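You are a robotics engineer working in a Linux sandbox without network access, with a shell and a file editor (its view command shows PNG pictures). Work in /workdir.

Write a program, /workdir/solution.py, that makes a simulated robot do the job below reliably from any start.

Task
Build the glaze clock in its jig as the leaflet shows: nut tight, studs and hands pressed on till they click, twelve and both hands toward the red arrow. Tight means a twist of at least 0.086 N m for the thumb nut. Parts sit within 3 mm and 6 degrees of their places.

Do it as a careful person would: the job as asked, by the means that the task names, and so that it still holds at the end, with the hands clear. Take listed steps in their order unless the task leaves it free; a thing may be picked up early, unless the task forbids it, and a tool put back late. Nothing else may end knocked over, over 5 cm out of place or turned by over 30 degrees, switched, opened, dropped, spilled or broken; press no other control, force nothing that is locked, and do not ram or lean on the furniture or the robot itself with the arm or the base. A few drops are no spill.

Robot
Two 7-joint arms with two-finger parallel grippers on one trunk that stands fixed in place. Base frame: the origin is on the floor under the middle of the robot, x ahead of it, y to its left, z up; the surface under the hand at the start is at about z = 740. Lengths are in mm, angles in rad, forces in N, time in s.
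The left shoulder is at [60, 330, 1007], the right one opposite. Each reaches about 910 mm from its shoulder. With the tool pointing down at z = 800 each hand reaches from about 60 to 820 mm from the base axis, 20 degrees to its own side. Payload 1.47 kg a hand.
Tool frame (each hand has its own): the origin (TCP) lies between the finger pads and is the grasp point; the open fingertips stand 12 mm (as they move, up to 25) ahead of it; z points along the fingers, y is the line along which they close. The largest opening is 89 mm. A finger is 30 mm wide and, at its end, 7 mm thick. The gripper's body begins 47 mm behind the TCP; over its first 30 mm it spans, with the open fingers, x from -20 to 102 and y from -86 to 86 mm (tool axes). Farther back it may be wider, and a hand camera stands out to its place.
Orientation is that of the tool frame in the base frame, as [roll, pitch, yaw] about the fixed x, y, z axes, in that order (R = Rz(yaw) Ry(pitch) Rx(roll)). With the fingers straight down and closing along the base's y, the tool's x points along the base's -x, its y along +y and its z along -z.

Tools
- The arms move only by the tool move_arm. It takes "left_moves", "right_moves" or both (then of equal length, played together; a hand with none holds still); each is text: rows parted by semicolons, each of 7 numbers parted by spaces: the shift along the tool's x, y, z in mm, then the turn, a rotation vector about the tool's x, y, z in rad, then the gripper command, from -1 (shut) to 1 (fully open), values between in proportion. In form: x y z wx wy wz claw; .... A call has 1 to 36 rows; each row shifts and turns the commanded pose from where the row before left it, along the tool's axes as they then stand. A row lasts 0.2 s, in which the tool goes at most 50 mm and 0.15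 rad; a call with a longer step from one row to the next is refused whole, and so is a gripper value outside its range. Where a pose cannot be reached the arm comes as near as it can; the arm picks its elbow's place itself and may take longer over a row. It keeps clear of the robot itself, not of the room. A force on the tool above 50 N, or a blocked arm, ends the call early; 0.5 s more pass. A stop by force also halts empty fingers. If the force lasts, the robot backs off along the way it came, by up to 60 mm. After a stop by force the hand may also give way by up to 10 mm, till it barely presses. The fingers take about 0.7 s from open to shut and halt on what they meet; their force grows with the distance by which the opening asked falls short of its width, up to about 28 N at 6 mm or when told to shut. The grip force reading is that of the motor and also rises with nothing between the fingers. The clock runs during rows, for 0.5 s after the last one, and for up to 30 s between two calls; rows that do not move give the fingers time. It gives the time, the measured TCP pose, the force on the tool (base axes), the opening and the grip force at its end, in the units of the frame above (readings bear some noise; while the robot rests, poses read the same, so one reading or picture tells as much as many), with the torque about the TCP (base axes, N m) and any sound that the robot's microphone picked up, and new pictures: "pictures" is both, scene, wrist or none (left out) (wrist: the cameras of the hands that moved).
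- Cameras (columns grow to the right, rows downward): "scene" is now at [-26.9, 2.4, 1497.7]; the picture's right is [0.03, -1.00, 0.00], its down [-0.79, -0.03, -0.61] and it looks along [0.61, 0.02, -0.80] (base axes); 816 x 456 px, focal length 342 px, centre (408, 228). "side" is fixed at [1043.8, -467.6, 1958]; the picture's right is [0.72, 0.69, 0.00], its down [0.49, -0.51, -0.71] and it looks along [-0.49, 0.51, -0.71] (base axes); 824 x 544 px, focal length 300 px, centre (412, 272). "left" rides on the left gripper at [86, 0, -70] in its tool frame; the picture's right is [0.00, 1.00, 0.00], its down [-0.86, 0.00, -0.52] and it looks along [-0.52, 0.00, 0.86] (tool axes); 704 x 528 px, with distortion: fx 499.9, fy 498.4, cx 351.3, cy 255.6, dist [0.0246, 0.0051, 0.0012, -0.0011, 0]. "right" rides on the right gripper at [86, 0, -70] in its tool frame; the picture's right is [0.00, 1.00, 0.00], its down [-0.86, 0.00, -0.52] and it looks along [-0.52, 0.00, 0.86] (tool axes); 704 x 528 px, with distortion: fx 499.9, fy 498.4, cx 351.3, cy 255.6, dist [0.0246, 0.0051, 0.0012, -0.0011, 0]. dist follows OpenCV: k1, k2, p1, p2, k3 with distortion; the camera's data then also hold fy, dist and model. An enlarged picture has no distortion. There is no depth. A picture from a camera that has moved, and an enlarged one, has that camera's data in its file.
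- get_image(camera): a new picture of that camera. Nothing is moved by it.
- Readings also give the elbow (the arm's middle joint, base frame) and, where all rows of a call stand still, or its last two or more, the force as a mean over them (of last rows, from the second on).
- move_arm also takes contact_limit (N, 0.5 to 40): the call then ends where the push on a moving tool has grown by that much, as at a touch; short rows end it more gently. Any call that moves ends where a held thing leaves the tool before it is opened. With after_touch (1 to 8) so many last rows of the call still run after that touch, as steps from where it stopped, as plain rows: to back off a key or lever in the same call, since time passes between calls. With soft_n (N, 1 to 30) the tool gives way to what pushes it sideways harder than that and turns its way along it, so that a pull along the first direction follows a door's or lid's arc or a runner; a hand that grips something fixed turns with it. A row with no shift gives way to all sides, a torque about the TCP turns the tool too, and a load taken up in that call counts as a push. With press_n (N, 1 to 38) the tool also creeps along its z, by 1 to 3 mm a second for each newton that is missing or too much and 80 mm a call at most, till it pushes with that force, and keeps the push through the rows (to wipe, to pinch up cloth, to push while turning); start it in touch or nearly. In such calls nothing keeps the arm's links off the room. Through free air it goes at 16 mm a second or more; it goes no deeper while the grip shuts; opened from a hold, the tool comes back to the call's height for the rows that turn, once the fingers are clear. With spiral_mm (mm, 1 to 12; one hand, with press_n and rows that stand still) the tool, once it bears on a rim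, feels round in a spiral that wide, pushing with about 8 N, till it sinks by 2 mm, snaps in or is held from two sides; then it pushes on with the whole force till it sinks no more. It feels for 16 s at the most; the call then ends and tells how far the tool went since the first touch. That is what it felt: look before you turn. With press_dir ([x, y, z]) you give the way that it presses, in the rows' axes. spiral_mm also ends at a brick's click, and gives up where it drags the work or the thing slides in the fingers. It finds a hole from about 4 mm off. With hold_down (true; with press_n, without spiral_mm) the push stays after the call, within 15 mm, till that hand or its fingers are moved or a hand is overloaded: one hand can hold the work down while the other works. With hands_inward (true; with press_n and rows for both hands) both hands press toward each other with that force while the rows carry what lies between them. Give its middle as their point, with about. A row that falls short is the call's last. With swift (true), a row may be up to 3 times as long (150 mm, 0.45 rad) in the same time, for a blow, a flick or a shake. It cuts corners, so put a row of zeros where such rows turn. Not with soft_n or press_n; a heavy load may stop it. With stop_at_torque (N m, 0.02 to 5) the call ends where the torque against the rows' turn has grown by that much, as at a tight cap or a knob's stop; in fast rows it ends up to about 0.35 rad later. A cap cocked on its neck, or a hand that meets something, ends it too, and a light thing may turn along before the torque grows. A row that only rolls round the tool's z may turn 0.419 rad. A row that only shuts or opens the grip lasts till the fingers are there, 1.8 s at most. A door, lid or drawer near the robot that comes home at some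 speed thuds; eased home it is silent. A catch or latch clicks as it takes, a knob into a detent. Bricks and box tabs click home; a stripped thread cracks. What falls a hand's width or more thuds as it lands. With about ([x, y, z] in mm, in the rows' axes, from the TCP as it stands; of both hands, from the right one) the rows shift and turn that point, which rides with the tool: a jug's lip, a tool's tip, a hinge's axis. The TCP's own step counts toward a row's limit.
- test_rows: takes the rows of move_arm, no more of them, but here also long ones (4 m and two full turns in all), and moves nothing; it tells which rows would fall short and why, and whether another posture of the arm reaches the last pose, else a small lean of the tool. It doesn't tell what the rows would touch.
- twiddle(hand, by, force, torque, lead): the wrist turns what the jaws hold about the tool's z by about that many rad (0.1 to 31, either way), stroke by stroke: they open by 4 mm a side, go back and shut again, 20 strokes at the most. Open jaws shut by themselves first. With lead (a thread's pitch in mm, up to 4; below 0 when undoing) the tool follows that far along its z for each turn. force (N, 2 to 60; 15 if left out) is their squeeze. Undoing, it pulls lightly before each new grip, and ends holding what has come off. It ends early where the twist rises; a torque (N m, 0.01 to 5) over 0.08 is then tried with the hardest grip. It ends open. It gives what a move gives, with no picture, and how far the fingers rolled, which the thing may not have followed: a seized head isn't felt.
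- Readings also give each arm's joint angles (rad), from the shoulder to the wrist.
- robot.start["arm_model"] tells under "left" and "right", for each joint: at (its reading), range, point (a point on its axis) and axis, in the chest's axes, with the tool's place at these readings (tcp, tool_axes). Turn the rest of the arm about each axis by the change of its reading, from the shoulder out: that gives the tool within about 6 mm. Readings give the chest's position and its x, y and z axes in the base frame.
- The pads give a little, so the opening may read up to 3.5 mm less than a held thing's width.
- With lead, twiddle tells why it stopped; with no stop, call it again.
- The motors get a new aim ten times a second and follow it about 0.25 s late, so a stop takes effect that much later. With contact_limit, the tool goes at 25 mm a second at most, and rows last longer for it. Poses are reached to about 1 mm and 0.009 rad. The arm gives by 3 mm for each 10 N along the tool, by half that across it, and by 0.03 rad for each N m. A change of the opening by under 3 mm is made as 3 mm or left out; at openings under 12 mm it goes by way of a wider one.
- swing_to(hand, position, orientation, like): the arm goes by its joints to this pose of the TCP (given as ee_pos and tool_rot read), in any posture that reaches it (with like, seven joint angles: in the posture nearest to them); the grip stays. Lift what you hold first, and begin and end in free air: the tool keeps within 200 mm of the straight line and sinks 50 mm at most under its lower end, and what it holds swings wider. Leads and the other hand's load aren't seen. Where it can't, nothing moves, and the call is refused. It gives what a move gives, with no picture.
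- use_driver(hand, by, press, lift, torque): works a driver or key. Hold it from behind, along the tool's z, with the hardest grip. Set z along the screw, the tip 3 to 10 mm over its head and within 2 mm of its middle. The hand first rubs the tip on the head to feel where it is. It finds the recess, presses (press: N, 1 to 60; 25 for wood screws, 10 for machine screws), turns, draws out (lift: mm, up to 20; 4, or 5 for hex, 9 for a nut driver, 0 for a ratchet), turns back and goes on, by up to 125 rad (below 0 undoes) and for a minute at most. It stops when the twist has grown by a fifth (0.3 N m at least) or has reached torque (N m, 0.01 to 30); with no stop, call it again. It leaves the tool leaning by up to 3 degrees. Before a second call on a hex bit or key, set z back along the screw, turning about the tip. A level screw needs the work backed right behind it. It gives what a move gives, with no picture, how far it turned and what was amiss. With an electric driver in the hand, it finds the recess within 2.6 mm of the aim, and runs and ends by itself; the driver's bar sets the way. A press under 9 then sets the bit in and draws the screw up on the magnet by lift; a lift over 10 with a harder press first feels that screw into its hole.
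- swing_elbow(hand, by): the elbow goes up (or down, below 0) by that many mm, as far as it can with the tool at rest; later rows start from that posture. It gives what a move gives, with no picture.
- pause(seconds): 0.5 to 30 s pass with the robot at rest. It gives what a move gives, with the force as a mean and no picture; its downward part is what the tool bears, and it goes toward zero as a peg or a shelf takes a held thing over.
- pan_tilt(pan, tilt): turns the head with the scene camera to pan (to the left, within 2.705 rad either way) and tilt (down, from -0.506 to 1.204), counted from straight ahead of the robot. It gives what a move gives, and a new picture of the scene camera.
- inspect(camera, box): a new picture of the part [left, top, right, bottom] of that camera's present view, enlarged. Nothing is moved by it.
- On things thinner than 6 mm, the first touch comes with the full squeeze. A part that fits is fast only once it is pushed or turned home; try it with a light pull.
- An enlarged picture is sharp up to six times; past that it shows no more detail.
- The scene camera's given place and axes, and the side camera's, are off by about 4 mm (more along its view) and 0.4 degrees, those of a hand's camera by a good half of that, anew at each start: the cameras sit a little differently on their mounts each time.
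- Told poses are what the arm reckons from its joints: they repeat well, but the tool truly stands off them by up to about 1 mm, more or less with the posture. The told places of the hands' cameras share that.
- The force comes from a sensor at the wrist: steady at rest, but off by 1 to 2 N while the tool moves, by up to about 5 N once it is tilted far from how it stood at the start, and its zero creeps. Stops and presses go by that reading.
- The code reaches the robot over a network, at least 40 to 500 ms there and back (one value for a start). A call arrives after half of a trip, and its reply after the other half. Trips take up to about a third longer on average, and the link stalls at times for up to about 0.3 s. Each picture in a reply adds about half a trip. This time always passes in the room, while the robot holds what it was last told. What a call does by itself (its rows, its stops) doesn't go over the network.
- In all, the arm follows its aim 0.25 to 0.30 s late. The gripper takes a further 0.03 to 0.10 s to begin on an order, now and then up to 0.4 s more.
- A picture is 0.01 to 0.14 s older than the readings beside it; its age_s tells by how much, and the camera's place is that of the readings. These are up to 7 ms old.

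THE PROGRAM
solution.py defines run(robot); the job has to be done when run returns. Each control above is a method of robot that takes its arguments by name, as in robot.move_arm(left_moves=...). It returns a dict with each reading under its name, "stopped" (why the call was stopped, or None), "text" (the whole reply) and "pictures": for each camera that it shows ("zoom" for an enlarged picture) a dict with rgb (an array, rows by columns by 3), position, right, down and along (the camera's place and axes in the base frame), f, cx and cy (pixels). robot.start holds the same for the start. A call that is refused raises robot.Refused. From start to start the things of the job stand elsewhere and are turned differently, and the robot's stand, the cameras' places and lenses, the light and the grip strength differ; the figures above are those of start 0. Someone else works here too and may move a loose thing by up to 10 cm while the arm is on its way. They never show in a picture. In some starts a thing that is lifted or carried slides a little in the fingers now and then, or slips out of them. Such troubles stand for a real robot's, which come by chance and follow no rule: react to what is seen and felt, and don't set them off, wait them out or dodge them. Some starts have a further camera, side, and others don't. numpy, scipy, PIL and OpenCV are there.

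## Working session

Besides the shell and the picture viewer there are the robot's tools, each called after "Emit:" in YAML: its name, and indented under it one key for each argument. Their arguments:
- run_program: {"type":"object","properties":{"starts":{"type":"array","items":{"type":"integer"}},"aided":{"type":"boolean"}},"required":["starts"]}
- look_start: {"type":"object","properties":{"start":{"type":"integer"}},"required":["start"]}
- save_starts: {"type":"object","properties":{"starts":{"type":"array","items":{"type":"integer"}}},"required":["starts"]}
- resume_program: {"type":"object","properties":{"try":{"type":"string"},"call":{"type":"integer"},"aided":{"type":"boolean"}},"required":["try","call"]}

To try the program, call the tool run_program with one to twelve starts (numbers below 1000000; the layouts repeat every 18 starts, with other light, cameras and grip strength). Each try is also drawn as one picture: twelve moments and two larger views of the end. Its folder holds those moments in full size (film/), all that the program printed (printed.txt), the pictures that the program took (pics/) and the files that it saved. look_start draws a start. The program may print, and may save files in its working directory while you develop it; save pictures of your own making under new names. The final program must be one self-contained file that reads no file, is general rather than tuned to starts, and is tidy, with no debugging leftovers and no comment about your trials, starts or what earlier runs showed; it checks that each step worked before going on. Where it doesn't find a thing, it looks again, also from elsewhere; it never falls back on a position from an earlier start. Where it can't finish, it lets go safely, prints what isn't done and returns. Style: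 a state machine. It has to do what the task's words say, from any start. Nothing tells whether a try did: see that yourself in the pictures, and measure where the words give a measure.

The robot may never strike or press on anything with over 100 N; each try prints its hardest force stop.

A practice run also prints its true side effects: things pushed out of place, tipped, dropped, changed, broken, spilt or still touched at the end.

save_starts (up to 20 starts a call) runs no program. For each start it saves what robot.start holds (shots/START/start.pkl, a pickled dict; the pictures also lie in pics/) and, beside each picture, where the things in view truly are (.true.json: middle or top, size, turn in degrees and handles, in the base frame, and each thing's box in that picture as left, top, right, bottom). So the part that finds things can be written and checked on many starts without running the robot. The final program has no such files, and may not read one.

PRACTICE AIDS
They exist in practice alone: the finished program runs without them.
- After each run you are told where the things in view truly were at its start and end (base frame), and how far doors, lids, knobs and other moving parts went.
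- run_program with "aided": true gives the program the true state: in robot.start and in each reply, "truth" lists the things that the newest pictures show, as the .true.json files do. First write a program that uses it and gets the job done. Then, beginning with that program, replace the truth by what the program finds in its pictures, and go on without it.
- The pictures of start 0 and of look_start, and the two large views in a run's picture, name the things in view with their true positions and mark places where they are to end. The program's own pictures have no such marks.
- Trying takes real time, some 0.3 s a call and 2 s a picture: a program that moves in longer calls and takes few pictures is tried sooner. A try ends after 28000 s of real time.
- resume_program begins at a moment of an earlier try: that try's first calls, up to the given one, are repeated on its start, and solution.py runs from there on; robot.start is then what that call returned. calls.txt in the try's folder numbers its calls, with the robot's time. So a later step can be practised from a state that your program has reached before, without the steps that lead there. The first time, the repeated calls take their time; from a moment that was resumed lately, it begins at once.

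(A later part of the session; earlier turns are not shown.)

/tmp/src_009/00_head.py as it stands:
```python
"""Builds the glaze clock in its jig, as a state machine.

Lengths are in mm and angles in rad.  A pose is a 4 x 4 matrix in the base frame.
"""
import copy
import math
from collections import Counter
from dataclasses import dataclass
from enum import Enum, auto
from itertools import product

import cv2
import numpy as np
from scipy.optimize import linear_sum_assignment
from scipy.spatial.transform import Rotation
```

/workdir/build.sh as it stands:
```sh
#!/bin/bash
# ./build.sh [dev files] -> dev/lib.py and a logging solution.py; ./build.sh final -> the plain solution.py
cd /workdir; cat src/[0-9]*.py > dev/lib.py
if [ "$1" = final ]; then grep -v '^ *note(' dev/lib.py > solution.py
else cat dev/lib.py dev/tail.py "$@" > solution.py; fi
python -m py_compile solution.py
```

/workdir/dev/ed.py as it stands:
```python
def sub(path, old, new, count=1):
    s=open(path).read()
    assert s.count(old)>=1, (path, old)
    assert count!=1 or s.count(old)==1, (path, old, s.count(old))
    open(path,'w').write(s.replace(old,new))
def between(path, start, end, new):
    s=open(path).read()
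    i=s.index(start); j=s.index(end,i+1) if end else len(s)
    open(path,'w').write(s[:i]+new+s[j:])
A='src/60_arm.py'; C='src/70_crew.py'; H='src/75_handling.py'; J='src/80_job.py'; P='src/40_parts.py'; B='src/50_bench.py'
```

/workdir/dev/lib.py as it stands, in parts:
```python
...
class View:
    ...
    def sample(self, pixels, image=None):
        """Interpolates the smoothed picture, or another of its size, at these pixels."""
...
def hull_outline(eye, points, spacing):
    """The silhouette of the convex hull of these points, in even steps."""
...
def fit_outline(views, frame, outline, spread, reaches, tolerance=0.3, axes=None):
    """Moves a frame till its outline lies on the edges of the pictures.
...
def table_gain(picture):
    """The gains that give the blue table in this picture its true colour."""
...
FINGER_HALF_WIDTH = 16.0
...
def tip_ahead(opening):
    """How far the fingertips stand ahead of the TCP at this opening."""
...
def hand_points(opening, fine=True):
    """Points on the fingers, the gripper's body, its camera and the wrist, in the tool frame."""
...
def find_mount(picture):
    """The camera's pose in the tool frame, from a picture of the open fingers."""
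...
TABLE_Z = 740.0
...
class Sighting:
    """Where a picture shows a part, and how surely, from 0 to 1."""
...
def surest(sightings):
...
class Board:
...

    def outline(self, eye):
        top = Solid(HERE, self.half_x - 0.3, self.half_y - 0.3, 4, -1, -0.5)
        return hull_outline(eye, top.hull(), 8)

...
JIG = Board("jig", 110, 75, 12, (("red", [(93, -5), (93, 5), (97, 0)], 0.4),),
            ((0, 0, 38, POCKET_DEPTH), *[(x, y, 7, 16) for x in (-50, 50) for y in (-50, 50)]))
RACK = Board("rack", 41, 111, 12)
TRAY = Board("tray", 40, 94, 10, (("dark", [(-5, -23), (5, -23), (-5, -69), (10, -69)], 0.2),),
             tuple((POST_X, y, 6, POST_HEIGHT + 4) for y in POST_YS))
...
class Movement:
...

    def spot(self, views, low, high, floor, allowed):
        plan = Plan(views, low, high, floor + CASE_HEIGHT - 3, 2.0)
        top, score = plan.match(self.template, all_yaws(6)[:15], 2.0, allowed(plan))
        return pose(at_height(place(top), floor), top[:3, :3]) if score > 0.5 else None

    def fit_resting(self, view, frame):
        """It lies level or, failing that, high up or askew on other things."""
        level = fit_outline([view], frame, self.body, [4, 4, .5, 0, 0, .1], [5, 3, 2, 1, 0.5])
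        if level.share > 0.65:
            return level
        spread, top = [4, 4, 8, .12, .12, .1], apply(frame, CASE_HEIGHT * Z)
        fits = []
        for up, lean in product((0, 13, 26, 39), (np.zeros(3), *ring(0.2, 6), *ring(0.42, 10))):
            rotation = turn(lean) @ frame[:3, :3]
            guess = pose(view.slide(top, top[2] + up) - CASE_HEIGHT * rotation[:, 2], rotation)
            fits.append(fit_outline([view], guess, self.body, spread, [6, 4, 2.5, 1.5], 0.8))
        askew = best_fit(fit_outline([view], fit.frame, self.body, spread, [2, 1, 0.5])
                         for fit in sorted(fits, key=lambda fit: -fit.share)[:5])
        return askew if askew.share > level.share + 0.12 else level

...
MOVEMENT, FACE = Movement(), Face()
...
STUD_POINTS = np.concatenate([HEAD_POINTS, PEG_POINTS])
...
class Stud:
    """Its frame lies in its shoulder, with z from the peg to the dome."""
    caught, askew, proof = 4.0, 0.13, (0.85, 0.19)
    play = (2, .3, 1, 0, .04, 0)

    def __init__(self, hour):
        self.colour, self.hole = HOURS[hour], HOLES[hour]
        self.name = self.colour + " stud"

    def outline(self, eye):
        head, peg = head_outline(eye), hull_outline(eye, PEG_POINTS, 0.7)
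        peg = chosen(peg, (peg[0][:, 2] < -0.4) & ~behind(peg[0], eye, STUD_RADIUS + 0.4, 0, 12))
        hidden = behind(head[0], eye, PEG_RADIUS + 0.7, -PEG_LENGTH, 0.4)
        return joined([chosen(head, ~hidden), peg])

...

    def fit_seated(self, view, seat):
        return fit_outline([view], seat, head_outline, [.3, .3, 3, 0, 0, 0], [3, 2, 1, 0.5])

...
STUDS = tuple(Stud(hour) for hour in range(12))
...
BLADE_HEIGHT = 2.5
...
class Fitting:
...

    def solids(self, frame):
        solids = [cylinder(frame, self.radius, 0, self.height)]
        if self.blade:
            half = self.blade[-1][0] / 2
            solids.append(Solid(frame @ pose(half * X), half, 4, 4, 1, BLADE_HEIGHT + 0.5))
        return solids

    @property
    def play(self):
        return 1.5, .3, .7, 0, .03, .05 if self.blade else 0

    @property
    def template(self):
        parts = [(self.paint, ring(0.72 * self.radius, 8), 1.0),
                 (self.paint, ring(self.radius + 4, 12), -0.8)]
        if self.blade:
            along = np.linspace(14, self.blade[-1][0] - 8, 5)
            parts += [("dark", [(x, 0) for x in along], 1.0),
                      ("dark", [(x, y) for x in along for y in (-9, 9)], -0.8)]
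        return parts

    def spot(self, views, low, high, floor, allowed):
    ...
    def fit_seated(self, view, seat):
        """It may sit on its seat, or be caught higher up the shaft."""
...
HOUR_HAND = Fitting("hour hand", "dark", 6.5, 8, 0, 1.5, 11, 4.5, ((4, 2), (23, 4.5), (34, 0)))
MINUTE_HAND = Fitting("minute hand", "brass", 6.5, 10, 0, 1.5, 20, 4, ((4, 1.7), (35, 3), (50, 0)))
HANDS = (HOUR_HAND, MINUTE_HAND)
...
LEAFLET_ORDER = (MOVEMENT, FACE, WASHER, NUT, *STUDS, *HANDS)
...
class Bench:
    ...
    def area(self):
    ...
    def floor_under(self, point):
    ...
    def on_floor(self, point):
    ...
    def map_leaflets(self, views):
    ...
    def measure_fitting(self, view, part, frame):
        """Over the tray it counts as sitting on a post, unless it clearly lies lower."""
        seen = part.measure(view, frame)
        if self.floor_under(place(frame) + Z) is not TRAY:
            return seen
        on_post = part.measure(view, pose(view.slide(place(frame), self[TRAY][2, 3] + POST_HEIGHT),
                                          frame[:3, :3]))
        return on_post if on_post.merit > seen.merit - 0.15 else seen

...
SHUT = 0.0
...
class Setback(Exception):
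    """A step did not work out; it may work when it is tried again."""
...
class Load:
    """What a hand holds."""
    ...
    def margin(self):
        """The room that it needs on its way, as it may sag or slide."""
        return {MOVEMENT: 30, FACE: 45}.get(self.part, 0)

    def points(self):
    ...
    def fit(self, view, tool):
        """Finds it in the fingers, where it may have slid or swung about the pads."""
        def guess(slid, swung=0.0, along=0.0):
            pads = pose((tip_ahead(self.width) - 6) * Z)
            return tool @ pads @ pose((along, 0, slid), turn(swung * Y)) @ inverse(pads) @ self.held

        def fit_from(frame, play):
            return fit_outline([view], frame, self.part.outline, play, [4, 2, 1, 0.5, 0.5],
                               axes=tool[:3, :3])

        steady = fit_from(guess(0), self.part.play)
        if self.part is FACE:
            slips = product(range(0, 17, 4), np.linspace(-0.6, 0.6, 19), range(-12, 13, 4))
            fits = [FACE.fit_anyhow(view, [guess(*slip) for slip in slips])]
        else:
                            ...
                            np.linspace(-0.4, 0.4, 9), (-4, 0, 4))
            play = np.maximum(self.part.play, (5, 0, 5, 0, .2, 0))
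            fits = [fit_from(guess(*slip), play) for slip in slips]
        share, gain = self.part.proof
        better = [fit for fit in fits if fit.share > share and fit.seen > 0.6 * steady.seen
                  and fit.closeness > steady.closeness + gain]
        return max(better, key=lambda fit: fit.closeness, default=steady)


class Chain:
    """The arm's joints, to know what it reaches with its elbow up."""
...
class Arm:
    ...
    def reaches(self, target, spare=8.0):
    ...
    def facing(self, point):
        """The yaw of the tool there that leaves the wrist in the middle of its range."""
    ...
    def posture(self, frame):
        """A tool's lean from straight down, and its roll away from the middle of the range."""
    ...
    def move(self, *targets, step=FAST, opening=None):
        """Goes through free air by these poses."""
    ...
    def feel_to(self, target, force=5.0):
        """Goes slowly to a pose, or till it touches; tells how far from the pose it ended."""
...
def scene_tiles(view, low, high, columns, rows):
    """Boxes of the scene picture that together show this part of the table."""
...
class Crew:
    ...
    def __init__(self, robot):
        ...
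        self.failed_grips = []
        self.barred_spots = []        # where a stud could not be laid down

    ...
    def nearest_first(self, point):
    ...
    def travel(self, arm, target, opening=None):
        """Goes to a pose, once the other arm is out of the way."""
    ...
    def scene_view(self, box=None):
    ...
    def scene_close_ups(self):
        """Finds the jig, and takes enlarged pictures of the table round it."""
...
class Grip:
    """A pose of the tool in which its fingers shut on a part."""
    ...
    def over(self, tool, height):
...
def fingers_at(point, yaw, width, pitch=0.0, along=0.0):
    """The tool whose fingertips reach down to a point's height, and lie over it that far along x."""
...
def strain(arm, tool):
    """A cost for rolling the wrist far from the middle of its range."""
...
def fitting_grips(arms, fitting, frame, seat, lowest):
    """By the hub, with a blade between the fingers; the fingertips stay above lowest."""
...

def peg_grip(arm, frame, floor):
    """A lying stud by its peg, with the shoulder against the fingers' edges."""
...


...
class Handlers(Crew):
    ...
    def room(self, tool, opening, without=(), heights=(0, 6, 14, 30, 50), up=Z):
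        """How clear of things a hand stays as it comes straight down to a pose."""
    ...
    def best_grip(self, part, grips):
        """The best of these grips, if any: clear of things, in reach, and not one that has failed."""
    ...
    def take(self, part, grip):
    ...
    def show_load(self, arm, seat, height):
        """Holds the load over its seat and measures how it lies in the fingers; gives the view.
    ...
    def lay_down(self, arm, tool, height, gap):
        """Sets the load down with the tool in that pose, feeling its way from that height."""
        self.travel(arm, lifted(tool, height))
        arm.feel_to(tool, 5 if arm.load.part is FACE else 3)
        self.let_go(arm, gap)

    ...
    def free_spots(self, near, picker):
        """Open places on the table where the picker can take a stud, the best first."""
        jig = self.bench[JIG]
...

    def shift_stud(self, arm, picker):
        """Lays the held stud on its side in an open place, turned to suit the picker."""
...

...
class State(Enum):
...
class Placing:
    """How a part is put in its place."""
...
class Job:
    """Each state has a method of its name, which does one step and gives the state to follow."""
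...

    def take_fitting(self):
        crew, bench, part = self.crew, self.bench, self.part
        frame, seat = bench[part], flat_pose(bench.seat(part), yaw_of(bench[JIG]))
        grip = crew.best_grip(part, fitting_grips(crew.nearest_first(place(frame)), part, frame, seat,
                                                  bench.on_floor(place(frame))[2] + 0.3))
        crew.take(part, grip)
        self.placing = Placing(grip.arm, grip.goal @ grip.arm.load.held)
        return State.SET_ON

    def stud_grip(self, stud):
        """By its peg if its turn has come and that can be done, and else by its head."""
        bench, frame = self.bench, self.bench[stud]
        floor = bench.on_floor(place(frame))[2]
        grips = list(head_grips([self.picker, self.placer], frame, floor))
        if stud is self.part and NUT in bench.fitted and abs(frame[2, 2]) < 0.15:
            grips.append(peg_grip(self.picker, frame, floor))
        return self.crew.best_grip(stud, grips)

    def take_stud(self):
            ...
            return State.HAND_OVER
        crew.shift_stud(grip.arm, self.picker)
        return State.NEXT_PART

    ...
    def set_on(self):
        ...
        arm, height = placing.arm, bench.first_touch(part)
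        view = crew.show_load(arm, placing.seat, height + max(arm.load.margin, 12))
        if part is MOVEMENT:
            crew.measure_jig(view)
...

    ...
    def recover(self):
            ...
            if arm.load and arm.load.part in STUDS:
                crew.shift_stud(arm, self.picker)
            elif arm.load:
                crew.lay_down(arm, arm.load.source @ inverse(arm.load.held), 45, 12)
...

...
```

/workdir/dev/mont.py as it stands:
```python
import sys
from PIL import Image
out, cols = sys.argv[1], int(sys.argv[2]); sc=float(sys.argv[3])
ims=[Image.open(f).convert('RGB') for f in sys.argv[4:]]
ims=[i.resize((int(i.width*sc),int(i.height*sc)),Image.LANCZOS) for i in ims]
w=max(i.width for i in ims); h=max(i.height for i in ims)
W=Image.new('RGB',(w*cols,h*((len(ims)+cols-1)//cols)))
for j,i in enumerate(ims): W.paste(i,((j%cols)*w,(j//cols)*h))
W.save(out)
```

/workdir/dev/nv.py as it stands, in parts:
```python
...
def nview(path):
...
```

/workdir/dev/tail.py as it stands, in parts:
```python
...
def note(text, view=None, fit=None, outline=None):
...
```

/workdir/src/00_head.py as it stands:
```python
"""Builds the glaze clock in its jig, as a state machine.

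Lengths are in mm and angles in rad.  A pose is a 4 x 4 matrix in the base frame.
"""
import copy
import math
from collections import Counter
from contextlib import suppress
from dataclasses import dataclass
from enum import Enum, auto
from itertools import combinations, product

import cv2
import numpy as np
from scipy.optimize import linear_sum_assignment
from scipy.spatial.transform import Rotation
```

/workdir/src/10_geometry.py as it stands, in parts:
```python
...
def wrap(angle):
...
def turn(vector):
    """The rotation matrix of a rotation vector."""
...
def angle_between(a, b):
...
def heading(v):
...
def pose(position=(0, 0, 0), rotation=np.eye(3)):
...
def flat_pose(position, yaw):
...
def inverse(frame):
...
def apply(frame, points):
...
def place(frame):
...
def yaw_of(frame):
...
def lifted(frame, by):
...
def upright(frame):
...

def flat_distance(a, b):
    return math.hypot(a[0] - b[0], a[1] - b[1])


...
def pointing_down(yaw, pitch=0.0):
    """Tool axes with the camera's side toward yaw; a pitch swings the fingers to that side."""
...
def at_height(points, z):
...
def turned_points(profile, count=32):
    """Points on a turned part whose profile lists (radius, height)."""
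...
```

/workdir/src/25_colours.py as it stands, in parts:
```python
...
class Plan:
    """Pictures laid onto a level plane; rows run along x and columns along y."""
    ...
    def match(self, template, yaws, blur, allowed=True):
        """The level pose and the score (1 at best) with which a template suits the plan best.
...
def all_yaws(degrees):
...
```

```bash
cd /workdir && python - <<'E'
import sys; sys.path.insert(0,'dev')
from ed import *
# parts
sub(P,'''    def outline(self, eye):
        hub = hull_outline(eye, turned_points([(self.radius, 0), (self.radius, self.height)]), 1.2)
''','''    @property
    def bulk(self):
        return turned_points([(self.radius, 0), (self.radius, self.height)])

    def outline(self, eye):
        hub = hull_outline(eye, self.bulk, 1.2)
''')
between(P,'''    def spot(self, views, low, high, floor, allowed):
        plan = Plan(views, low, high, floor + self.height / 2, 1.5)''','''    def fit_seated(self, view, seat):
        """It may sit''','''    def spot(self, views, low, high, floor, allowed):
        """It is likeliest to stand upright, but a hand may have fallen on its side or its back."""
        plan = Plan(views, low, high, floor + self.height / 2, 1.5)
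        found, score = plan.match(self.template, all_yaws(6 if self.blade else 360), 1.2, allowed(plan))
        sightings = []
        for roll in all_yaws(90 if self.blade else 360):
            rotation = found[:3, :3] @ turn(0.09 * abs(math.sin(roll)) * Y) @ turn(roll * X)
            origin = place(found) - self.height / 2 * rotation[:, 2]
            frame = pose(at_height(origin, floor - (self.bulk @ rotation[2]).min()), rotation)
            sightings.append(self.measure(views[0], frame))
            sightings[-1].merit -= 0.08 * (roll != 0)
        return surest(sightings).frame if score > 0.45 else None

    def measure(self, view, frame):
        fit = fit_outline([view], frame, self.outline, [3, 3, 0, 0, 0, .1 if self.blade else 0],
                          [4, 2, 1, 0.5], axes=np.eye(3))
        return Sighting(fit.frame, fit.share)

''')
sub(P,'''    play = (2, .3, 1, 0, .04, 0)

    def __init__(self, hour):''','''    play = (2, .3, 1, 0, .04, 0)
    bulk = STUD_POINTS

    def __init__(self, hour):''')
sub(B,'''        if self.floor_under(place(frame) + Z) is not TRAY:
''','''        if self.floor_under(place(frame) + Z) is not TRAY or toppled(frame):
''')
sub('src/10_geometry.py','''def flat_distance(a, b):''','''def toppled(frame):
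    return frame[2, 2] < 0.7


def flat_distance(a, b):''')
# load
sub(A,'''        return {MOVEMENT: 30, FACE: 45}.get(self.part, 0)
''','''        return {MOVEMENT: 30, FACE: 45, HOUR_HAND: 30, MINUTE_HAND: 45}.get(self.part, 0)
''')
sub(A,'''            fits = [fit_from(guess(*slip), play) for slip in slips]
''','''            fits = [fit_from(guess(*slip), play) for slip in slips]
        if self.part in HANDS and max(fit.share for fit in fits) < 0.8:
            hub = pose(self.part.height / 2 * Z)
            turns = [pose((0, 0, up), turn(droop * Y) @ turn(spin * Z)) for up, droop, spin in
                     product((-4, 0, 4), np.arange(0.3, 1.8, 0.2), np.linspace(-1.5, 1.5, 21))]
            fits += [fit_from(tool @ self.held @ hub @ turned @ inverse(hub), (3, .3, 3, .1, .1, .1))
                     for turned in turns]
''')
sub(A,'''        """Finds it in the fingers, where it may have slid or swung about the pads."""''',
'''        """Finds it in the fingers, where it may have slid or swung, and a hand have spun, too."""''')
sub(J,'''        view = crew.show_load(arm, placing.seat, height + max(arm.load.margin, 12))
''','''        spare = arm.load.margin if part in (MOVEMENT, FACE) else 12
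        view = crew.show_load(arm, placing.seat, height + spare)
''')
# grips
sub(H,'''def peg_grip(arm, frame, floor):''','''def toppled_grips(arms, hand, frame, floor):
    """A fallen hand by its hub, at the edge that the tool can be tipped over, and clear of the blade."""
    width = 2 * hand.radius
    if frame[2, 2] < -0.7:
        stances = [(place(frame), yaw_of(frame) + flip, -0.35, 6) for flip in (0, math.pi)]
    else:
        stances = [(apply(frame, (BLADE_HEIGHT + 1.5) * Z), heading(frame[:3, 2]), 0, -FINGER_HALF_WIDTH)]
    for arm, (point, yaw, pitch, along) in product(arms, stances):
        tool = fingers_at(at_height(point, floor + 1.5), yaw, width, pitch, along)
        yield Grip(strain(arm, tool), arm, tool, width)


def peg_grip(arm, frame, floor):''')
between(H,'''    def shift_stud(self, arm, picker):''',None,'''    def lay_aside(self, arm, picker):
        """Lays the load in an open place, turned to suit the picker: a stud on its side, a hand upright."""
        load, part = arm.load, arm.load.part
        bulk, axis = apply(load.held, part.bulk), load.held[:3, 2]
        body = np.concatenate([bulk, hand_points(load.width)])

        def awkwardness(pitch):
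            up = pointing_down(0, pitch)[2]
            drop = (bulk @ up).min() - (body @ up).min()
            wrong = max(abs(up @ axis) - 0.2, 0) if part in STUDS else 2 * angle_between(up, axis)
            return 4 * wrong + drop / 5 + 0.7 * abs(pitch)

        pitch = min(np.arange(-0.52, 0.95, 0.13), key=awkwardness)
        lowest = ((body - place(load.held)) @ pointing_down(0, pitch)[2]).min()
        for spot in self.free_spots(place(load.source), picker):
            ways = []
            for yaw in wrap(all_yaws(20)):
                rotation = pointing_down(yaw_of(arm.aim) + yaw, pitch)
                tool = pose(at_height(spot, TABLE_Z + 0.6 - lowest) - rotation @ place(load.held),
                            rotation)
                again = (peg_grip(picker, tool @ load.held, TABLE_Z).tool if part in STUDS else
                         fingers_at(spot, yaw_of(tool @ load.held), load.width))
                ways.append((0.3 * abs(yaw) + strain(arm, tool)
                             + 3 * max(abs(picker.posture(again)[1]) - 1.9, 0), tool, again))
            for _, tool, again in sorted(ways, key=lambda way: way[0])[:8]:
                if (min(self.room(tool, load.width + 6), self.room(again, 24)) > 5
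                        and all(hand.reaches(lifted(stance, up), 20) for up in (0, 60)
                                for hand, stance in ((arm, tool), (picker, again)))):
                    self.barred_spots.append(spot)
                    self.lay_down(arm, tool, 22 + load.margin, 6)
                    self.barred_spots.pop()
                    if part in HANDS:
                        self.bench[part] = flat_pose(at_height(spot, TABLE_Z), yaw_of(again))
                    return
        raise Setback(f"there is no room to lay the {part.name} down")
''')
sub(H,'''        arm.feel_to(tool, 5 if arm.load.part is FACE else 3)
''','''        arm.feel_to(tool, 3 if arm.load.part in STUDS else 5)
''')
sub(H,'''        """Open places on the table where the picker can take a stud, the best first."""''','''        """Open places on the table where the picker can take a small part, the best first."""''')
sub(C,'''# where a stud could not be laid down''','''# where a part could not be laid down''')
sub(J,'''        crew.shift_stud(grip.arm, self.picker)
''','''        crew.lay_aside(grip.arm, self.picker)
''')
sub(J,'''                crew.shift_stud(arm, self.picker)
''','''                crew.lay_aside(arm, self.picker)
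            elif arm.load and arm.load.part in HANDS and (arm.load.askew or toppled(arm.load.source)):
                crew.lay_aside(arm, self.placer)
''')
between(J,'''    def take_fitting(self):''','''    def stud_grip(self, stud):''','''    def take_fitting(self):
        """A hand that has fallen over is first stood upright."""
        crew, bench, part = self.crew, self.bench, self.part
        frame, seat = bench[part], flat_pose(bench.seat(part), yaw_of(bench[JIG]))
        arms, floor = crew.nearest_first(place(frame)), bench.on_floor(place(frame))[2]
        if toppled(frame):
            grip = crew.best_grip(part, toppled_grips(arms, part, frame, floor))
            crew.take(part, grip)
            crew.lay_aside(grip.arm, self.placer)
            return State.NEXT_PART
        grip = crew.best_grip(part, fitting_grips(arms, part, frame, seat, floor + 0.3))
        crew.take(part, grip)
        self.placing = Placing(grip.arm, grip.goal @ grip.arm.load.held)
        return State.SET_ON

''')
E
grep -n "all_yaws" src/25_colours.py src/00_head.py | head -3; grep -n -A3 "^def all_yaws" src/*.py; grep -n -A32 "def match" src/25_colours.py | cut -d- -f2-; grep -E "board|saw .* share|face shift" runs/022_start85/log.txt | grep -E "board" ; grep "shaft \[" runs/022_start85/log.txt | tail -1
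```

```text
src/25_colours.py:164:def all_yaws(degrees):
src/25_colours.py:164:def all_yaws(degrees):
src/25_colours.py-165-    return np.radians(np.arange(0, 360, degrees))
src/25_colours.py-166-
136:    def match(self, template, yaws, blur, allowed=True):
        """The level pose and the score (1 at best) with which a template suits the plan best.

        A template lists (layer, points, weight): the mean of the layer over those points counts
        with that weight.
        """
        pad = int(max(np.hypot(*np.transpose(points)[:2]).max()
                      for _, points, _ in template) / self.cell) + 2
        layers = [np.pad(cv2.GaussianBlur(np.float32(self.layer(name)), (0, 0), blur / self.cell),
                         pad) for name, _, _ in template]
        rows, columns = self.seen.shape
        full = sum(max(weight, 0) for _, _, weight in template)
        best = None, -9.0
        for yaw in yaws:
            score = np.zeros((rows, columns), np.float32)
            for layer, (_, points, weight) in zip(layers, template):
                cells = np.asarray(points, float)[:, :2] @ turn(yaw * Z)[:2, :2].T / self.cell
                total = np.zeros_like(score)
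                for row, column in np.rint(cells).astype(int) + pad:
                    total += layer[row:row + rows, column:column + columns]
                score += weight / full / len(points) * total
            score = np.where(allowed, score, -9)
            at = np.unravel_index(score.argmax(), score.shape)
            if score[at] > best[1]:
                best = flat_pose(self.points[at], yaw), float(score[at])
        return best


def all_yaws(degrees):
    return np.radians(np.arange(0, 360, degrees))

n001_board share 0.77/66 at [ 495.7 -143.5  750. ]
n002_board share 1.00/75 at [ 615.9 -144.7  752. ]
n003_board share 1.00/78 at [564.6 100.8 752. ]
      shaft [0.59 0.37 0.  ] share 0.00/0
```

Emit:
save_starts:
  starts: [85]

```text
shots/85: start.pkl, pics/000_scene.true.json, pics/000_right.true.json, pics/000_left.true.json, pics/000_side.true.json
```

```bash
cd /workdir && python - <<'E'
import sys; sys.path.insert(0,'/workdir/dev')
from nv import *
R='/workdir/runs/022_start85/'
fr={n:nview(R+n)[1] for n in ('n001','n002','n003','n101')}
v,_=nview(R+'n102')
st=pickle.load(open('shots/85/start.pkl','rb'))
mounts={s:find_mount(st['pictures'][s])[0].tolist() for s in ('left','right')}
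gains={s:table_gain(st['pictures'][s]).tolist() for s in ('left','right')}
open('dev/x_swing.py','w').write(f'''

def run(robot):
    start = dict(robot.start); start["pictures"] = {{}}
    for side in ("left", "right"):
        start["pictures"][side] = robot.get_image(camera=side)["pictures"][side]
    robot.start = start
    job = Job(robot); crew, bench = job.crew, job.bench
    for arm in crew.arms:
        arm.mount = np.array({mounts}[arm.side]); arm.gain = np.array({gains}[arm.side]); arm.mount_share = 1
    views = crew.scene_close_ups()
    bench[TRAY], bench[RACK], bench[JIG] = [np.array(f) for f in {[fr[n].tolist() for n in ('n001','n002','n003')]}]
    bench[MOVEMENT] = bench[JIG]
    bench[FACE] = flat_pose(bench.seat(FACE) + (1.5, 0, 0), yaw_of(bench[JIG]) - 0.033)
    bench.shaft = np.array([0.59, 0.37, 0])
    for part in LEAFLET_ORDER[2:-1]:
        bench[part] = flat_pose(bench.seat(part), yaw_of(bench[JIG]))
    bench.fitted = list(LEAFLET_ORDER[:-1])
    bench.map_leaflets(views)
    arm = crew.arms[1]; arm.opening = SHUT
    source = np.array({fr['n101'].tolist()})
    seat = flat_pose(bench.seat(MINUTE_HAND), yaw_of(bench[JIG]))
    arm.load = Load(MINUTE_HAND, inverse(arm.tool) @ pose((567.1, 100.5, 815), seat[:3, :3]), source, 13)
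    job.part, job.placing = MINUTE_HAND, Placing(arm, seat)
    job.prepare = lambda: State.SET_ON
    job.run()
''')
E
./build.sh dev/x_swing.py
```

```text
(no output)
```

Emit:
resume_program:
  try: "022_start85"
  call: 657

```text
start 85: the program crashed; ended at 1230 s after 3 calls; force stops 0; side effects: clock minute is still touched; picture: runs/027_start85/film.png
truly, at the start (base frame, mm): clock movement middle [416.0, 33.0, 765.0], turned -95.0 degrees; clock face middle [509.0, 330.0, 750.0], turned -6.0 degrees; brass washer middle [475.0, -76.0, 759.0], turned -90.0 degrees; thumb nut middle [475.0, -122.0, 762.0], turned -90.0 degrees; hour stud middle [685.0, -134.0, 748.0], turned 156.0 degrees; hour stud middle [415.0, -58.0, 748.0], turned -157.0 degrees; hour stud middle [496.0, -305.0, 748.0], turned 55.0 degrees; hour stud middle [407.0, 85.0, 748.0], turned 121.0 degrees; hour stud middle [529.0, -351.0, 748.0], turned -167.0 degrees; hour stud middle [617.0, -321.0, 748.0], turned -23.0 degrees; hour stud middle [476.0, 3.0, 748.0], turned -116.0 degrees; hour stud middle [578.0, -356.0, 748.0], turned 95.0 degrees; hour stud middle [684.0, 104.0, 750.0], turned 125.0 degrees; hour stud middle [402.0, -69.0, 748.0], turned -164.0 degrees; hour stud middle [387.0, -41.0, 750.0], turned -9.0 degrees; hour stud middle [686.0, 2.0, 748.0], turned 79.0 degrees
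truly, at the end (base frame, mm): clock face middle [566.0, 100.0, 778.0], turned -92.0 degrees; brass washer middle [566.0, 100.0, 775.0], turned -82.0 degrees; thumb nut middle [566.0, 100.0, 780.0], turned -92.0 degrees; hour stud middle [627.0, 98.0, 779.0], turned 83.0 degrees; hour stud middle [618.0, 68.0, 779.0], turned 141.0 degrees; hour stud middle [594.0, 46.0, 779.0], turned 20.0 degrees; hour stud middle [564.0, 40.0, 779.0], turned 7.0 degrees; hour stud middle [533.0, 49.0, 779.0], turned 155.0 degrees; hour stud middle [512.0, 72.0, 779.0], turned 105.0 degrees; hour stud middle [505.0, 103.0, 779.0], turned 149.0 degrees; hour stud middle [514.0, 133.0, 779.0], turned 69.0 degrees; hour stud middle [538.0, 154.0, 779.0], turned 92.0 degrees; hour stud middle [568.0, 161.0, 779.0], turned -12.0 degrees; hour stud middle [599.0, 152.0, 779.0], turned 5.0 degrees; hour stud middle [620.0, 129.0, 779.0], turned 113.0 degrees; hour hand middle [579.0, 100.0, 790.0], turned -90.0 degrees
Traceback (most recent call last):
  File "solution.py", line 2750, in run
    views = crew.scene_close_ups()
  File "solution.py", line 1742, in scene_close_ups
    raise Setback("the jig is not in view")
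<run_path>.Setback: the jig is not in view
```

```bash
cd /workdir && python - <<'E'
s=open('dev/x_swing.py').read()
s=s.replace("    views = crew.scene_close_ups()\n","")
s=s.replace("    bench.map_leaflets(views)\n","""    over = crew.scene_view()
    views = [crew.scene_view(box) for box in scene_tiles(over, *bench.area(), 3, 2)]
    for v in views: v.gain = over.gain
    bench.map_leaflets(views)
""")
open('dev/x_swing.py','w').write(s)
E
./build.sh dev/x_swing.py
```

```text
(no output)
```

Emit:
resume_program:
  try: "022_start85"
  call: 657

```text
start 85: the program ran to its end; ended at 1267 s after 27 calls; force stops 0; side effects: none; picture: runs/028_start85/film.png
truly, at the start (base frame, mm): clock movement middle [416.0, 33.0, 765.0], turned -95.0 degrees; clock face middle [509.0, 330.0, 750.0], turned -6.0 degrees; brass washer middle [475.0, -76.0, 759.0], turned -90.0 degrees; thumb nut middle [475.0, -122.0, 762.0], turned -90.0 degrees; hour stud middle [685.0, -134.0, 748.0], turned 156.0 degrees; hour stud middle [415.0, -58.0, 748.0], turned -157.0 degrees; hour stud middle [496.0, -305.0, 748.0], turned 55.0 degrees; hour stud middle [407.0, 85.0, 748.0], turned 121.0 degrees; hour stud middle [529.0, -351.0, 748.0], turned -167.0 degrees; hour stud middle [617.0, -321.0, 748.0], turned -23.0 degrees; hour stud middle [476.0, 3.0, 748.0], turned -116.0 degrees; hour stud middle [578.0, -356.0, 748.0], turned 95.0 degrees; hour stud middle [684.0, 104.0, 750.0], turned 125.0 degrees; hour stud middle [402.0, -69.0, 748.0], turned -164.0 degrees; hour stud middle [387.0, -41.0, 750.0], turned -9.0 degrees; hour stud middle [686.0, 2.0, 748.0], turned 79.0 degrees
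truly, at the end (base frame, mm): clock face middle [566.0, 100.0, 778.0], turned -92.0 degrees; brass washer middle [566.0, 100.0, 775.0], turned -82.0 degrees; thumb nut middle [566.0, 100.0, 780.0], turned -92.0 degrees; hour stud middle [627.0, 98.0, 779.0], turned 83.0 degrees; hour stud middle [618.0, 68.0, 779.0], turned 141.0 degrees; hour stud middle [594.0, 46.0, 779.0], turned 20.0 degrees; hour stud middle [564.0, 40.0, 779.0], turned 7.0 degrees; hour stud middle [533.0, 49.0, 779.0], turned 155.0 degrees; hour stud middle [512.0, 72.0, 779.0], turned 105.0 degrees; hour stud middle [505.0, 103.0, 779.0], turned 149.0 degrees; hour stud middle [514.0, 133.0, 779.0], turned 69.0 degrees; hour stud middle [538.0, 154.0, 779.0], turned 92.0 degrees; hour stud middle [568.0, 161.0, 779.0], turned -12.0 degrees; hour stud middle [599.0, 152.0, 779.0], turned 5.0 degrees; hour stud middle [620.0, 129.0, 779.0], turned 113.0 degrees; hour hand middle [579.0, 100.0, 790.0], turned -90.0 degrees
The clock is built.
```

```bash
cd /workdir && cut -c1-150 runs/028_start85/log.txt; python dev/mont.py /tmp/m.png 3 0.6 runs/028_start85/n*.jpg
```

```text
== PREPARE minute hand
== SET_ON minute hand
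   1233.7 r move7  p[566.2, 101.3, 839.6] w13.5 F[-0.5, -0.4, -1.1] q[0.1, -0.1, 1.1] e11 
n001_held_minute_hand share 0.82/72 at [567.1 101.  813.5]
      held change [ 0.44  0.32 -0.37] [-0.     0.021  0.009]
      face shift [-0.14 -0.7  -0.1 ] share 0.86/137 yaw -0.034
   1235.3 r move1  p[566.3, 101.7, 831.7] w13.5 F[0.0, -0.5, -0.1] q[0.1, -0.1, 1.1] e12 
   1236.7 r move5 {'contact_limit': 3} p[566.5, 101.0, 826.6] w13.5 F[-0.2, -1.0, -0.4] q[0.1, -0.1, 1.1] e12 stopped in row 4 (right hand): the force
      seat miss [0.31 0.29 6.15]
   1238.0 r move3 {'press_n': 5} p[565.9, 100.9, 822.1] w13.5 F[-0.5, -1.5, 1.1] q[0.1, -0.1, 1.1] e12 
      seat miss [-0.29  0.19  1.65]
      seat miss [-0.29  0.19  1.65]
== PRESS_HOME minute hand
   1239.2 r move3 {'press_n': 12} p[565.9, 100.9, 821.9] w13.5 F[-3.1, -3.7, 11.4] q[0.1, -0.1, 1.1] e11 
   1240.5 r move3 {'press_n': 17} p[565.6, 100.5, 821.0] w13.5 F[-4.1, -4.7, 16.9] q[0.1, -0.1, 1.1] e12 heard: snap
   1241.8 r move3 {'press_n': 3} p[565.8, 100.7, 821.0] w13.5 F[-2.5, -3.0, 6.0] q[0.1, -0.1, 1.1] e12 
      seat miss [-0.34 -0.06  0.55]
   1243.2 r move1  p[565.8, 100.6, 821.1] w24.4 F[0.0, -0.7, -0.4] q[0.1, -0.1, 1.1] e12 
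   1244.9 r move1  p[565.3, 100.0, 861.2] w24.4 F[-0.3, -0.6, -0.6] q[0.1, -0.1, 1.2] e11 
== CHECK_PART minute hand
   1247.1 r move1  p[566.3, 100.7, 871.7] w49.5 F[-0.1, -0.3, -0.7] q[0.1, -0.1, 1.2] e11 
      face shift [ 0.09  0.09 -0.26] share 0.87/176 yaw -0.033
n002_check_minute_hand share 0.74/87 at [566.6 100.5 795.5]
      sits [-0.11 -0.08  1.47] -0.005
== NEXT_PART minute hand
== INSPECT minute hand
   1252.1 r move16  p[300.5, -528.9, 961.5] w49.5 F[-0.1, -0.7, -0.6] q[-0.5, -0.3, 1.2] e95 
   1253.8 r move1  p[299.8, -530.0, 961.4] w49.5 F[-0.2, -0.6, -0.3] q[-0.5, -0.3, 1.2] e96 
   1254.7 r move1  p[299.8, -529.8, 960.4] w49.5 F[-0.3, -0.5, -0.3] q[-0.5, -0.3, 1.2] e96 
   1260.5 l move26  p[557.3, 97.2, 903.2] w88.8 F[-0.3, 0.4, 0.3] q[-0.4, 0.2, 1.0] e34 
n003_final
      face shift [-0.44  1.37  0.04] share 0.90/173 yaw -0.039
      yaw [-0.039, 0.0, -0.005]
== FINISH minute hand
   1266.7 l move26  p[299.8, 530.3, 959.7] w88.8 F[0.0, 0.6, 0.1] q[-0.5, -0.3, 1.2] e102 
```

View /tmp/m.png

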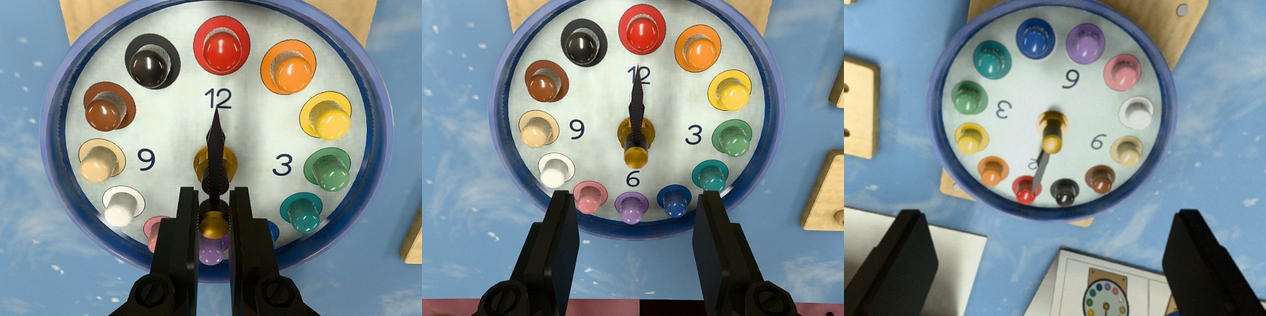

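```bash
cd /workdir && cat > dev/x_hands.py <<'E'

import random
SETBACKS_FOR_A_PART, STEPS_FOR_A_PART = 9, 60
def _x_next(self):
    if not hasattr(self, "todo"):
        self.rng = rng = random.Random(int(self.robot.start["pictures"]["scene"]["rgb"].sum()))
        self.todo = [(h, k) for h in rng.sample(HANDS, 2) for k in ("droop", "side", "drop", "back")]
        self.kind = None
    if self.kind is None:
        if not self.todo: return State.FINISH
        self.part, self.kind = self.todo.pop(0)
        self.steps.clear(); self.setbacks.clear(); self.crew.failed_grips = []
        self.armed = True
    self.placing, self.searched = None, False
    return State.LOCATE
_take = Job.take_fitting
def _x_take(self):
    if not (self.armed and self.kind == "droop"):
        return _take(self)
    self.armed = False
    crew, part, rng = self.crew, self.part, self.rng
    frame = self.bench[part]; arm = crew.nearest_first(place(frame))[0]
    s, p = rng.uniform(0.5, 0.85), rng.choice((0, rng.uniform(-0.8, 0.8)))
    p *= s > 0.7
    note(f"!! ## droop {part.name} {s:.2f} spin {p:.2f}")
    good = fingers_at(place(frame) + 1.5 * Z, yaw_of(frame), 13)
    hub = apply(frame, (part.height / 2 + 1) * Z)
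    R = pointing_down(yaw_of(frame) + p, s)
    tool = pose(hub - R @ (0, 0, tip_ahead(13) - 3), R)
    crew.travel(arm, lifted(tool, 40), 22); arm.feel_to(tool); arm.grip(SHUT)
    arm.move(lifted(tool, 40)); self.bench.frames.pop(part)
    arm.move(lifted(good, 90))
    arm.load = Load(part, inverse(good) @ frame, frame, 13)
    self.placing = Placing(arm, frame)
    return State.SET_ON
def _x_set_on(self):
    crew, part, arm, rng = self.crew, self.part, self.placing.arm, self.rng
    seat = flat_pose(place(self.bench[JIG]) + 42 * Z, yaw_of(self.placing.seat) if self.armed is None else yaw_of(self.bench[JIG]))
    crew.show_load(arm, seat, 20)
    if not self.armed:
        note(f"!! ## OK {part.name} after {self.kind}; steps {self.steps[part]}")
        crew.lay_aside(arm, self.placer); self.kind = None
        return State.NEXT_PART
    self.armed = False
    spot = crew.free_spots(place(arm.load.source), arm)[rng.randrange(20)]
    tool = fingers_at(at_height(spot, TABLE_Z + rng.uniform(30, 70)), arm.facing(spot) + rng.uniform(-1, 1), 13)
    if self.kind == "side":
        tool = fingers_at(at_height(spot, TABLE_Z + 35), arm.facing(spot) + rng.uniform(-1, 1), 13) @ pose(25 * Z) @ pose((0, 0, 0), turn(rng.choice((-1, 1)) * 0.85 * X)) @ pose(-25 * Z)
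    if self.kind == "back":
        tool = fingers_at(at_height(spot, TABLE_Z + 70), arm.facing(spot) + rng.uniform(-1, 1), 13, 1.2)
    if not arm.reaches(tool):
        tool = fingers_at(at_height(spot, TABLE_Z + 70), arm.facing(spot), 13, 0.6)
    crew.travel(arm, tool)
    note(f"!! ## {self.kind} {part.name} at {np.round(spot)}")
    arm.grip(60); arm.grip(SHUT)
    raise Setback("dropped on purpose")
Job.next_part, Job.take_fitting, Job.set_on = _x_next, _x_take, _x_set_on
E
./build.sh dev/x_hands.py
```

```text
(no output)
```

Emit:
run_program:
  starts: [85,80,78,81]

```text
start 85: the program ran to its end; ended at 736 s after 419 calls; force stops 0; side effects: none; picture: runs/029_start85/film.png
truly, at the start (base frame, mm): clock movement middle [416.0, 33.0, 765.0], turned -95.0 degrees; clock face middle [509.0, 330.0, 750.0], turned -6.0 degrees; brass washer middle [475.0, -76.0, 759.0], turned -90.0 degrees; thumb nut middle [475.0, -122.0, 762.0], turned -90.0 degrees; hour stud middle [685.0, -134.0, 748.0], turned 156.0 degrees; hour stud middle [415.0, -58.0, 748.0], turned -157.0 degrees; hour stud middle [496.0, -305.0, 748.0], turned 55.0 degrees; hour stud middle [407.0, 85.0, 748.0], turned 121.0 degrees; hour stud middle [529.0, -351.0, 748.0], turned -167.0 degrees; hour stud middle [617.0, -321.0, 748.0], turned -23.0 degrees; hour stud middle [476.0, 3.0, 748.0], turned -116.0 degrees; hour stud middle [578.0, -356.0, 748.0], turned 95.0 degrees; hour stud middle [684.0, 104.0, 750.0], turned 125.0 degrees; hour stud middle [402.0, -69.0, 748.0], turned -164.0 degrees; hour stud middle [387.0, -41.0, 750.0], turned -9.0 degrees; hour stud middle [686.0, 2.0, 748.0], turned 79.0 degrees
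truly, at the end (base frame, mm): clock movement middle [416.0, 33.0, 765.0], turned -95.0 degrees; clock face middle [509.0, 330.0, 750.0], turned -6.0 degrees; brass washer middle [475.0, -76.0, 759.0], turned -90.0 degrees; thumb nut middle [475.0, -122.0, 762.0], turned -90.0 degrees; hour stud middle [685.0, -134.0, 748.0], turned 156.0 degrees; hour stud middle [415.0, -58.0, 748.0], turned -157.0 degrees; hour stud middle [496.0, -305.0, 748.0], turned 55.0 degrees; hour stud middle [407.0, 85.0, 748.0], turned 121.0 degrees; hour stud middle [529.0, -351.0, 748.0], turned -167.0 degrees; hour stud middle [617.0, -321.0, 748.0], turned -23.0 degrees; hour stud middle [476.0, 3.0, 748.0], turned -116.0 degrees; hour stud middle [578.0, -356.0, 748.0], turned 95.0 degrees; hour stud middle [402.0, -69.0, 748.0], turned -164.0 degrees; hour stud middle [387.0, -41.0, 750.0], turned -9.0 degrees; hour hand middle [426.0, 218.0, 744.0], turned -90.0 degrees; minute hand middle [692.0, 250.0, 744.0], turned 20.0 degrees
Not fitted: movement, face, washer, nut, red stud, orange stud, yellow stud, green stud, teal stud, blue stud, purple stud, pink stud, white stud, tan stud, brown stud, black stud, hour hand, minute hand; the minute hand does not show from near.

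start 80: the program ran to its end; ended at 282 s after 201 calls; force stops 0; side effects: none; picture: runs/029_start80/film.png
truly, at the start (base frame, mm): clock movement middle [498.0, 242.0, 765.0], turned -23.0 degrees; clock face middle [668.0, 399.0, 750.0], turned -155.0 degrees; brass washer middle [541.0, -61.0, 759.0], turned -88.0 degrees; thumb nut middle [543.0, -107.0, 762.0], turned -88.0 degrees; hour stud middle [585.0, -21.0, 748.0], turned 146.0 degrees; hour stud middle [496.0, -46.0, 748.0], turned -2.0 degrees; hour stud middle [447.0, -122.0, 748.0], turned 89.0 degrees; hour stud middle [521.0, -352.0, 748.0], turned 133.0 degrees; hour stud middle [508.0, 38.0, 748.0], turned 8.0 degrees; hour stud middle [796.0, 107.0, 748.0], turned 146.0 degrees; hour stud middle [783.0, -127.0, 748.0], turned -107.0 degrees; hour stud middle [717.0, -327.0, 748.0], turned -35.0 degrees; hour stud middle [624.0, -140.0, 750.0], turned 157.0 degrees; hour stud middle [811.0, -276.0, 748.0], turned 143.0 degrees; hour stud middle [777.0, -250.0, 748.0], turned -45.0 degrees; hour stud middle [617.0, -62.0, 748.0], turned 111.0 degrees
truly, at the end (base frame, mm): clock movement middle [498.0, 242.0, 765.0], turned -23.0 degrees; clock face middle [668.0, 399.0, 750.0], turned -155.0 degrees; brass washer middle [543.0, -62.0, 759.0], turned -86.0 degrees; thumb nut middle [546.0, -108.0, 762.0], turned -86.0 degrees; hour stud middle [585.0, -21.0, 748.0], turned 146.0 degrees; hour stud middle [496.0, -46.0, 748.0], turned -2.0 degrees; hour stud middle [447.0, -122.0, 748.0], turned 89.0 degrees; hour stud middle [521.0, -352.0, 748.0], turned 133.0 degrees; hour stud middle [508.0, 38.0, 748.0], turned 8.0 degrees; hour stud middle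 [783.0, -127.0, 748.0], turned -107.0 degrees; hour stud middle [717.0, -327.0, 748.0], turned -35.0 degrees; hour stud middle [624.0, -140.0, 750.0], turned 157.0 degrees; hour stud middle [811.0, -276.0, 748.0], turned 143.0 degrees; hour stud middle [777.0, -250.0, 748.0], turned -45.0 degrees; hour stud middle [617.0, -62.0, 748.0], turned 111.0 degrees; hour hand middle [563.0, -153.0, 762.0], turned -86.0 degrees
Not fitted: movement, face, washer, nut, red stud, orange stud, yellow stud, green stud, teal stud, blue stud, purple stud, pink stud, white stud, tan stud, brown stud, black stud, hour hand, minute hand; no hand can get at the minute hand.

start 78: the program ran to its end; ended at 161 s after 89 calls; force stops 0; side effects: none; picture: runs/029_start78/film.png
truly, at the start (base frame, mm): clock movement middle [301.0, 191.0, 765.0], turned 142.0 degrees; clock face middle [453.0, 262.0, 750.0], turned -178.0 degrees; brass washer middle [389.0, -135.0, 759.0], turned -88.0 degrees; thumb nut middle [390.0, -181.0, 762.0], turned -88.0 degrees; hour stud middle [282.0, 53.0, 748.0], turned 162.0 degrees; hour stud middle [246.0, -99.0, 748.0], turned 82.0 degrees; hour stud middle [344.0, -199.0, 748.0], turned -45.0 degrees; hour stud middle [624.0, 43.0, 748.0], turned -53.0 degrees; hour stud middle [358.0, -125.0, 748.0], turned 46.0 degrees; hour stud middle [305.0, -25.0, 748.0], turned 41.0 degrees; hour stud middle [560.0, -396.0, 748.0], turned 14.0 degrees; hour stud middle [533.0, -333.0, 748.0], turned -90.0 degrees; hour stud middle [328.0, 67.0, 749.0], turned 163.0 degrees; hour stud middle [441.0, -371.0, 748.0], turned -167.0 degrees; hour stud middle [572.0, -43.0, 748.0], turned -67.0 degrees; hour stud middle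 [403.0, -82.0, 748.0], turned -31.0 degrees
truly, at the end (base frame, mm): clock movement middle [301.0, 191.0, 765.0], turned 142.0 degrees; clock face middle [453.0, 262.0, 750.0], turned -178.0 degrees; brass washer middle [389.0, -135.0, 759.0], turned -88.0 degrees; thumb nut middle [390.0, -181.0, 762.0], turned -88.0 degrees; hour stud middle [282.0, 53.0, 748.0], turned 162.0 degrees; hour stud middle [246.0, -99.0, 748.0], turned 82.0 degrees; hour stud middle [344.0, -199.0, 748.0], turned -45.0 degrees; hour stud middle [624.0, 43.0, 748.0], turned -53.0 degrees; hour stud middle [358.0, -125.0, 748.0], turned 46.0 degrees; hour stud middle [305.0, -25.0, 748.0], turned 41.0 degrees; hour stud middle [560.0, -396.0, 748.0], turned 14.0 degrees; hour stud middle [533.0, -333.0, 748.0], turned -90.0 degrees; hour stud middle [328.0, 67.0, 749.0], turned 163.0 degrees; hour stud middle [441.0, -371.0, 748.0], turned -167.0 degrees; hour stud middle [572.0, -43.0, 748.0], turned -67.0 degrees; hour stud middle [403.0, -82.0, 748.0], turned -31.0 degrees
Not fitted: movement, face, washer, nut, red stud, orange stud, yellow stud, green stud, teal stud, blue stud, purple stud, pink stud, white stud, tan stud, brown stud, black stud, hour hand, minute hand; no hand can get at the minute hand.

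start 81: the program ran to its end; ended at 703 s after 449 calls; force stops 0; side effects: none; picture: runs/029_start81/film.png
truly, at the start (base frame, mm): clock movement middle [410.0, 145.0, 765.0], turned 11.0 degrees; clock face middle [512.0, 356.0, 750.0], turned 131.0 degrees; brass washer middle [469.0, -135.0, 759.0], turned -93.0 degrees; thumb nut middle [467.0, -181.0, 762.0], turned -93.0 degrees; hour stud middle [394.0, -3.0, 748.0], turned 177.0 degrees; hour stud middle [696.0, 155.0, 748.0], turned 110.0 degrees; hour stud middle [384.0, -232.0, 748.0], turned 78.0 degrees; hour stud middle [375.0, -134.0, 748.0], turned -49.0 degrees; hour stud middle [591.0, -45.0, 748.0], turned 168.0 degrees; hour stud middle [484.0, -328.0, 748.0], turned -16.0 degrees; hour stud middle [393.0, -54.0, 748.0], turned -60.0 degrees; hour stud middle [397.0, -359.0, 748.0], turned -101.0 degrees; hour stud middle [597.0, -383.0, 748.0], turned 26.0 degrees; hour stud middle [713.0, -197.0, 748.0], turned -56.0 degrees; hour stud middle [665.0, -48.0, 748.0], turned -123.0 degrees; hour stud middle [466.0, -39.0, 748.0], turned 15.0 degrees
truly, at the end (base frame, mm): clock movement middle [410.0, 145.0, 765.0], turned 11.0 degrees; clock face middle [512.0, 356.0, 750.0], turned 131.0 degrees; brass washer middle [469.0, -135.0, 759.0], turned -93.0 degrees; thumb nut middle [467.0, -181.0, 762.0], turned -93.0 degrees; hour stud middle [394.0, -3.0, 748.0], turned 177.0 degrees; hour stud middle [696.0, 155.0, 748.0], turned 110.0 degrees; hour stud middle [384.0, -232.0, 748.0], turned 78.0 degrees; hour stud middle [375.0, -134.0, 748.0], turned -49.0 degrees; hour stud middle [591.0, -45.0, 748.0], turned 168.0 degrees; hour stud middle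 [484.0, -328.0, 748.0], turned -16.0 degrees; hour stud middle [393.0, -54.0, 748.0], turned -60.0 degrees; hour stud middle [397.0, -359.0, 748.0], turned -101.0 degrees; hour stud middle [597.0, -383.0, 748.0], turned 26.0 degrees; hour stud middle [713.0, -197.0, 748.0], turned -56.0 degrees; hour stud middle [665.0, -48.0, 748.0], turned -123.0 degrees; hour stud middle [466.0, -39.0, 748.0], turned 15.0 degrees
Not fitted: movement, face, washer, nut, red stud, orange stud, yellow stud, green stud, teal stud, blue stud, purple stud, pink stud, white stud, tan stud, brown stud, black stud, hour hand, minute hand; the minute hand does not show from near.
```

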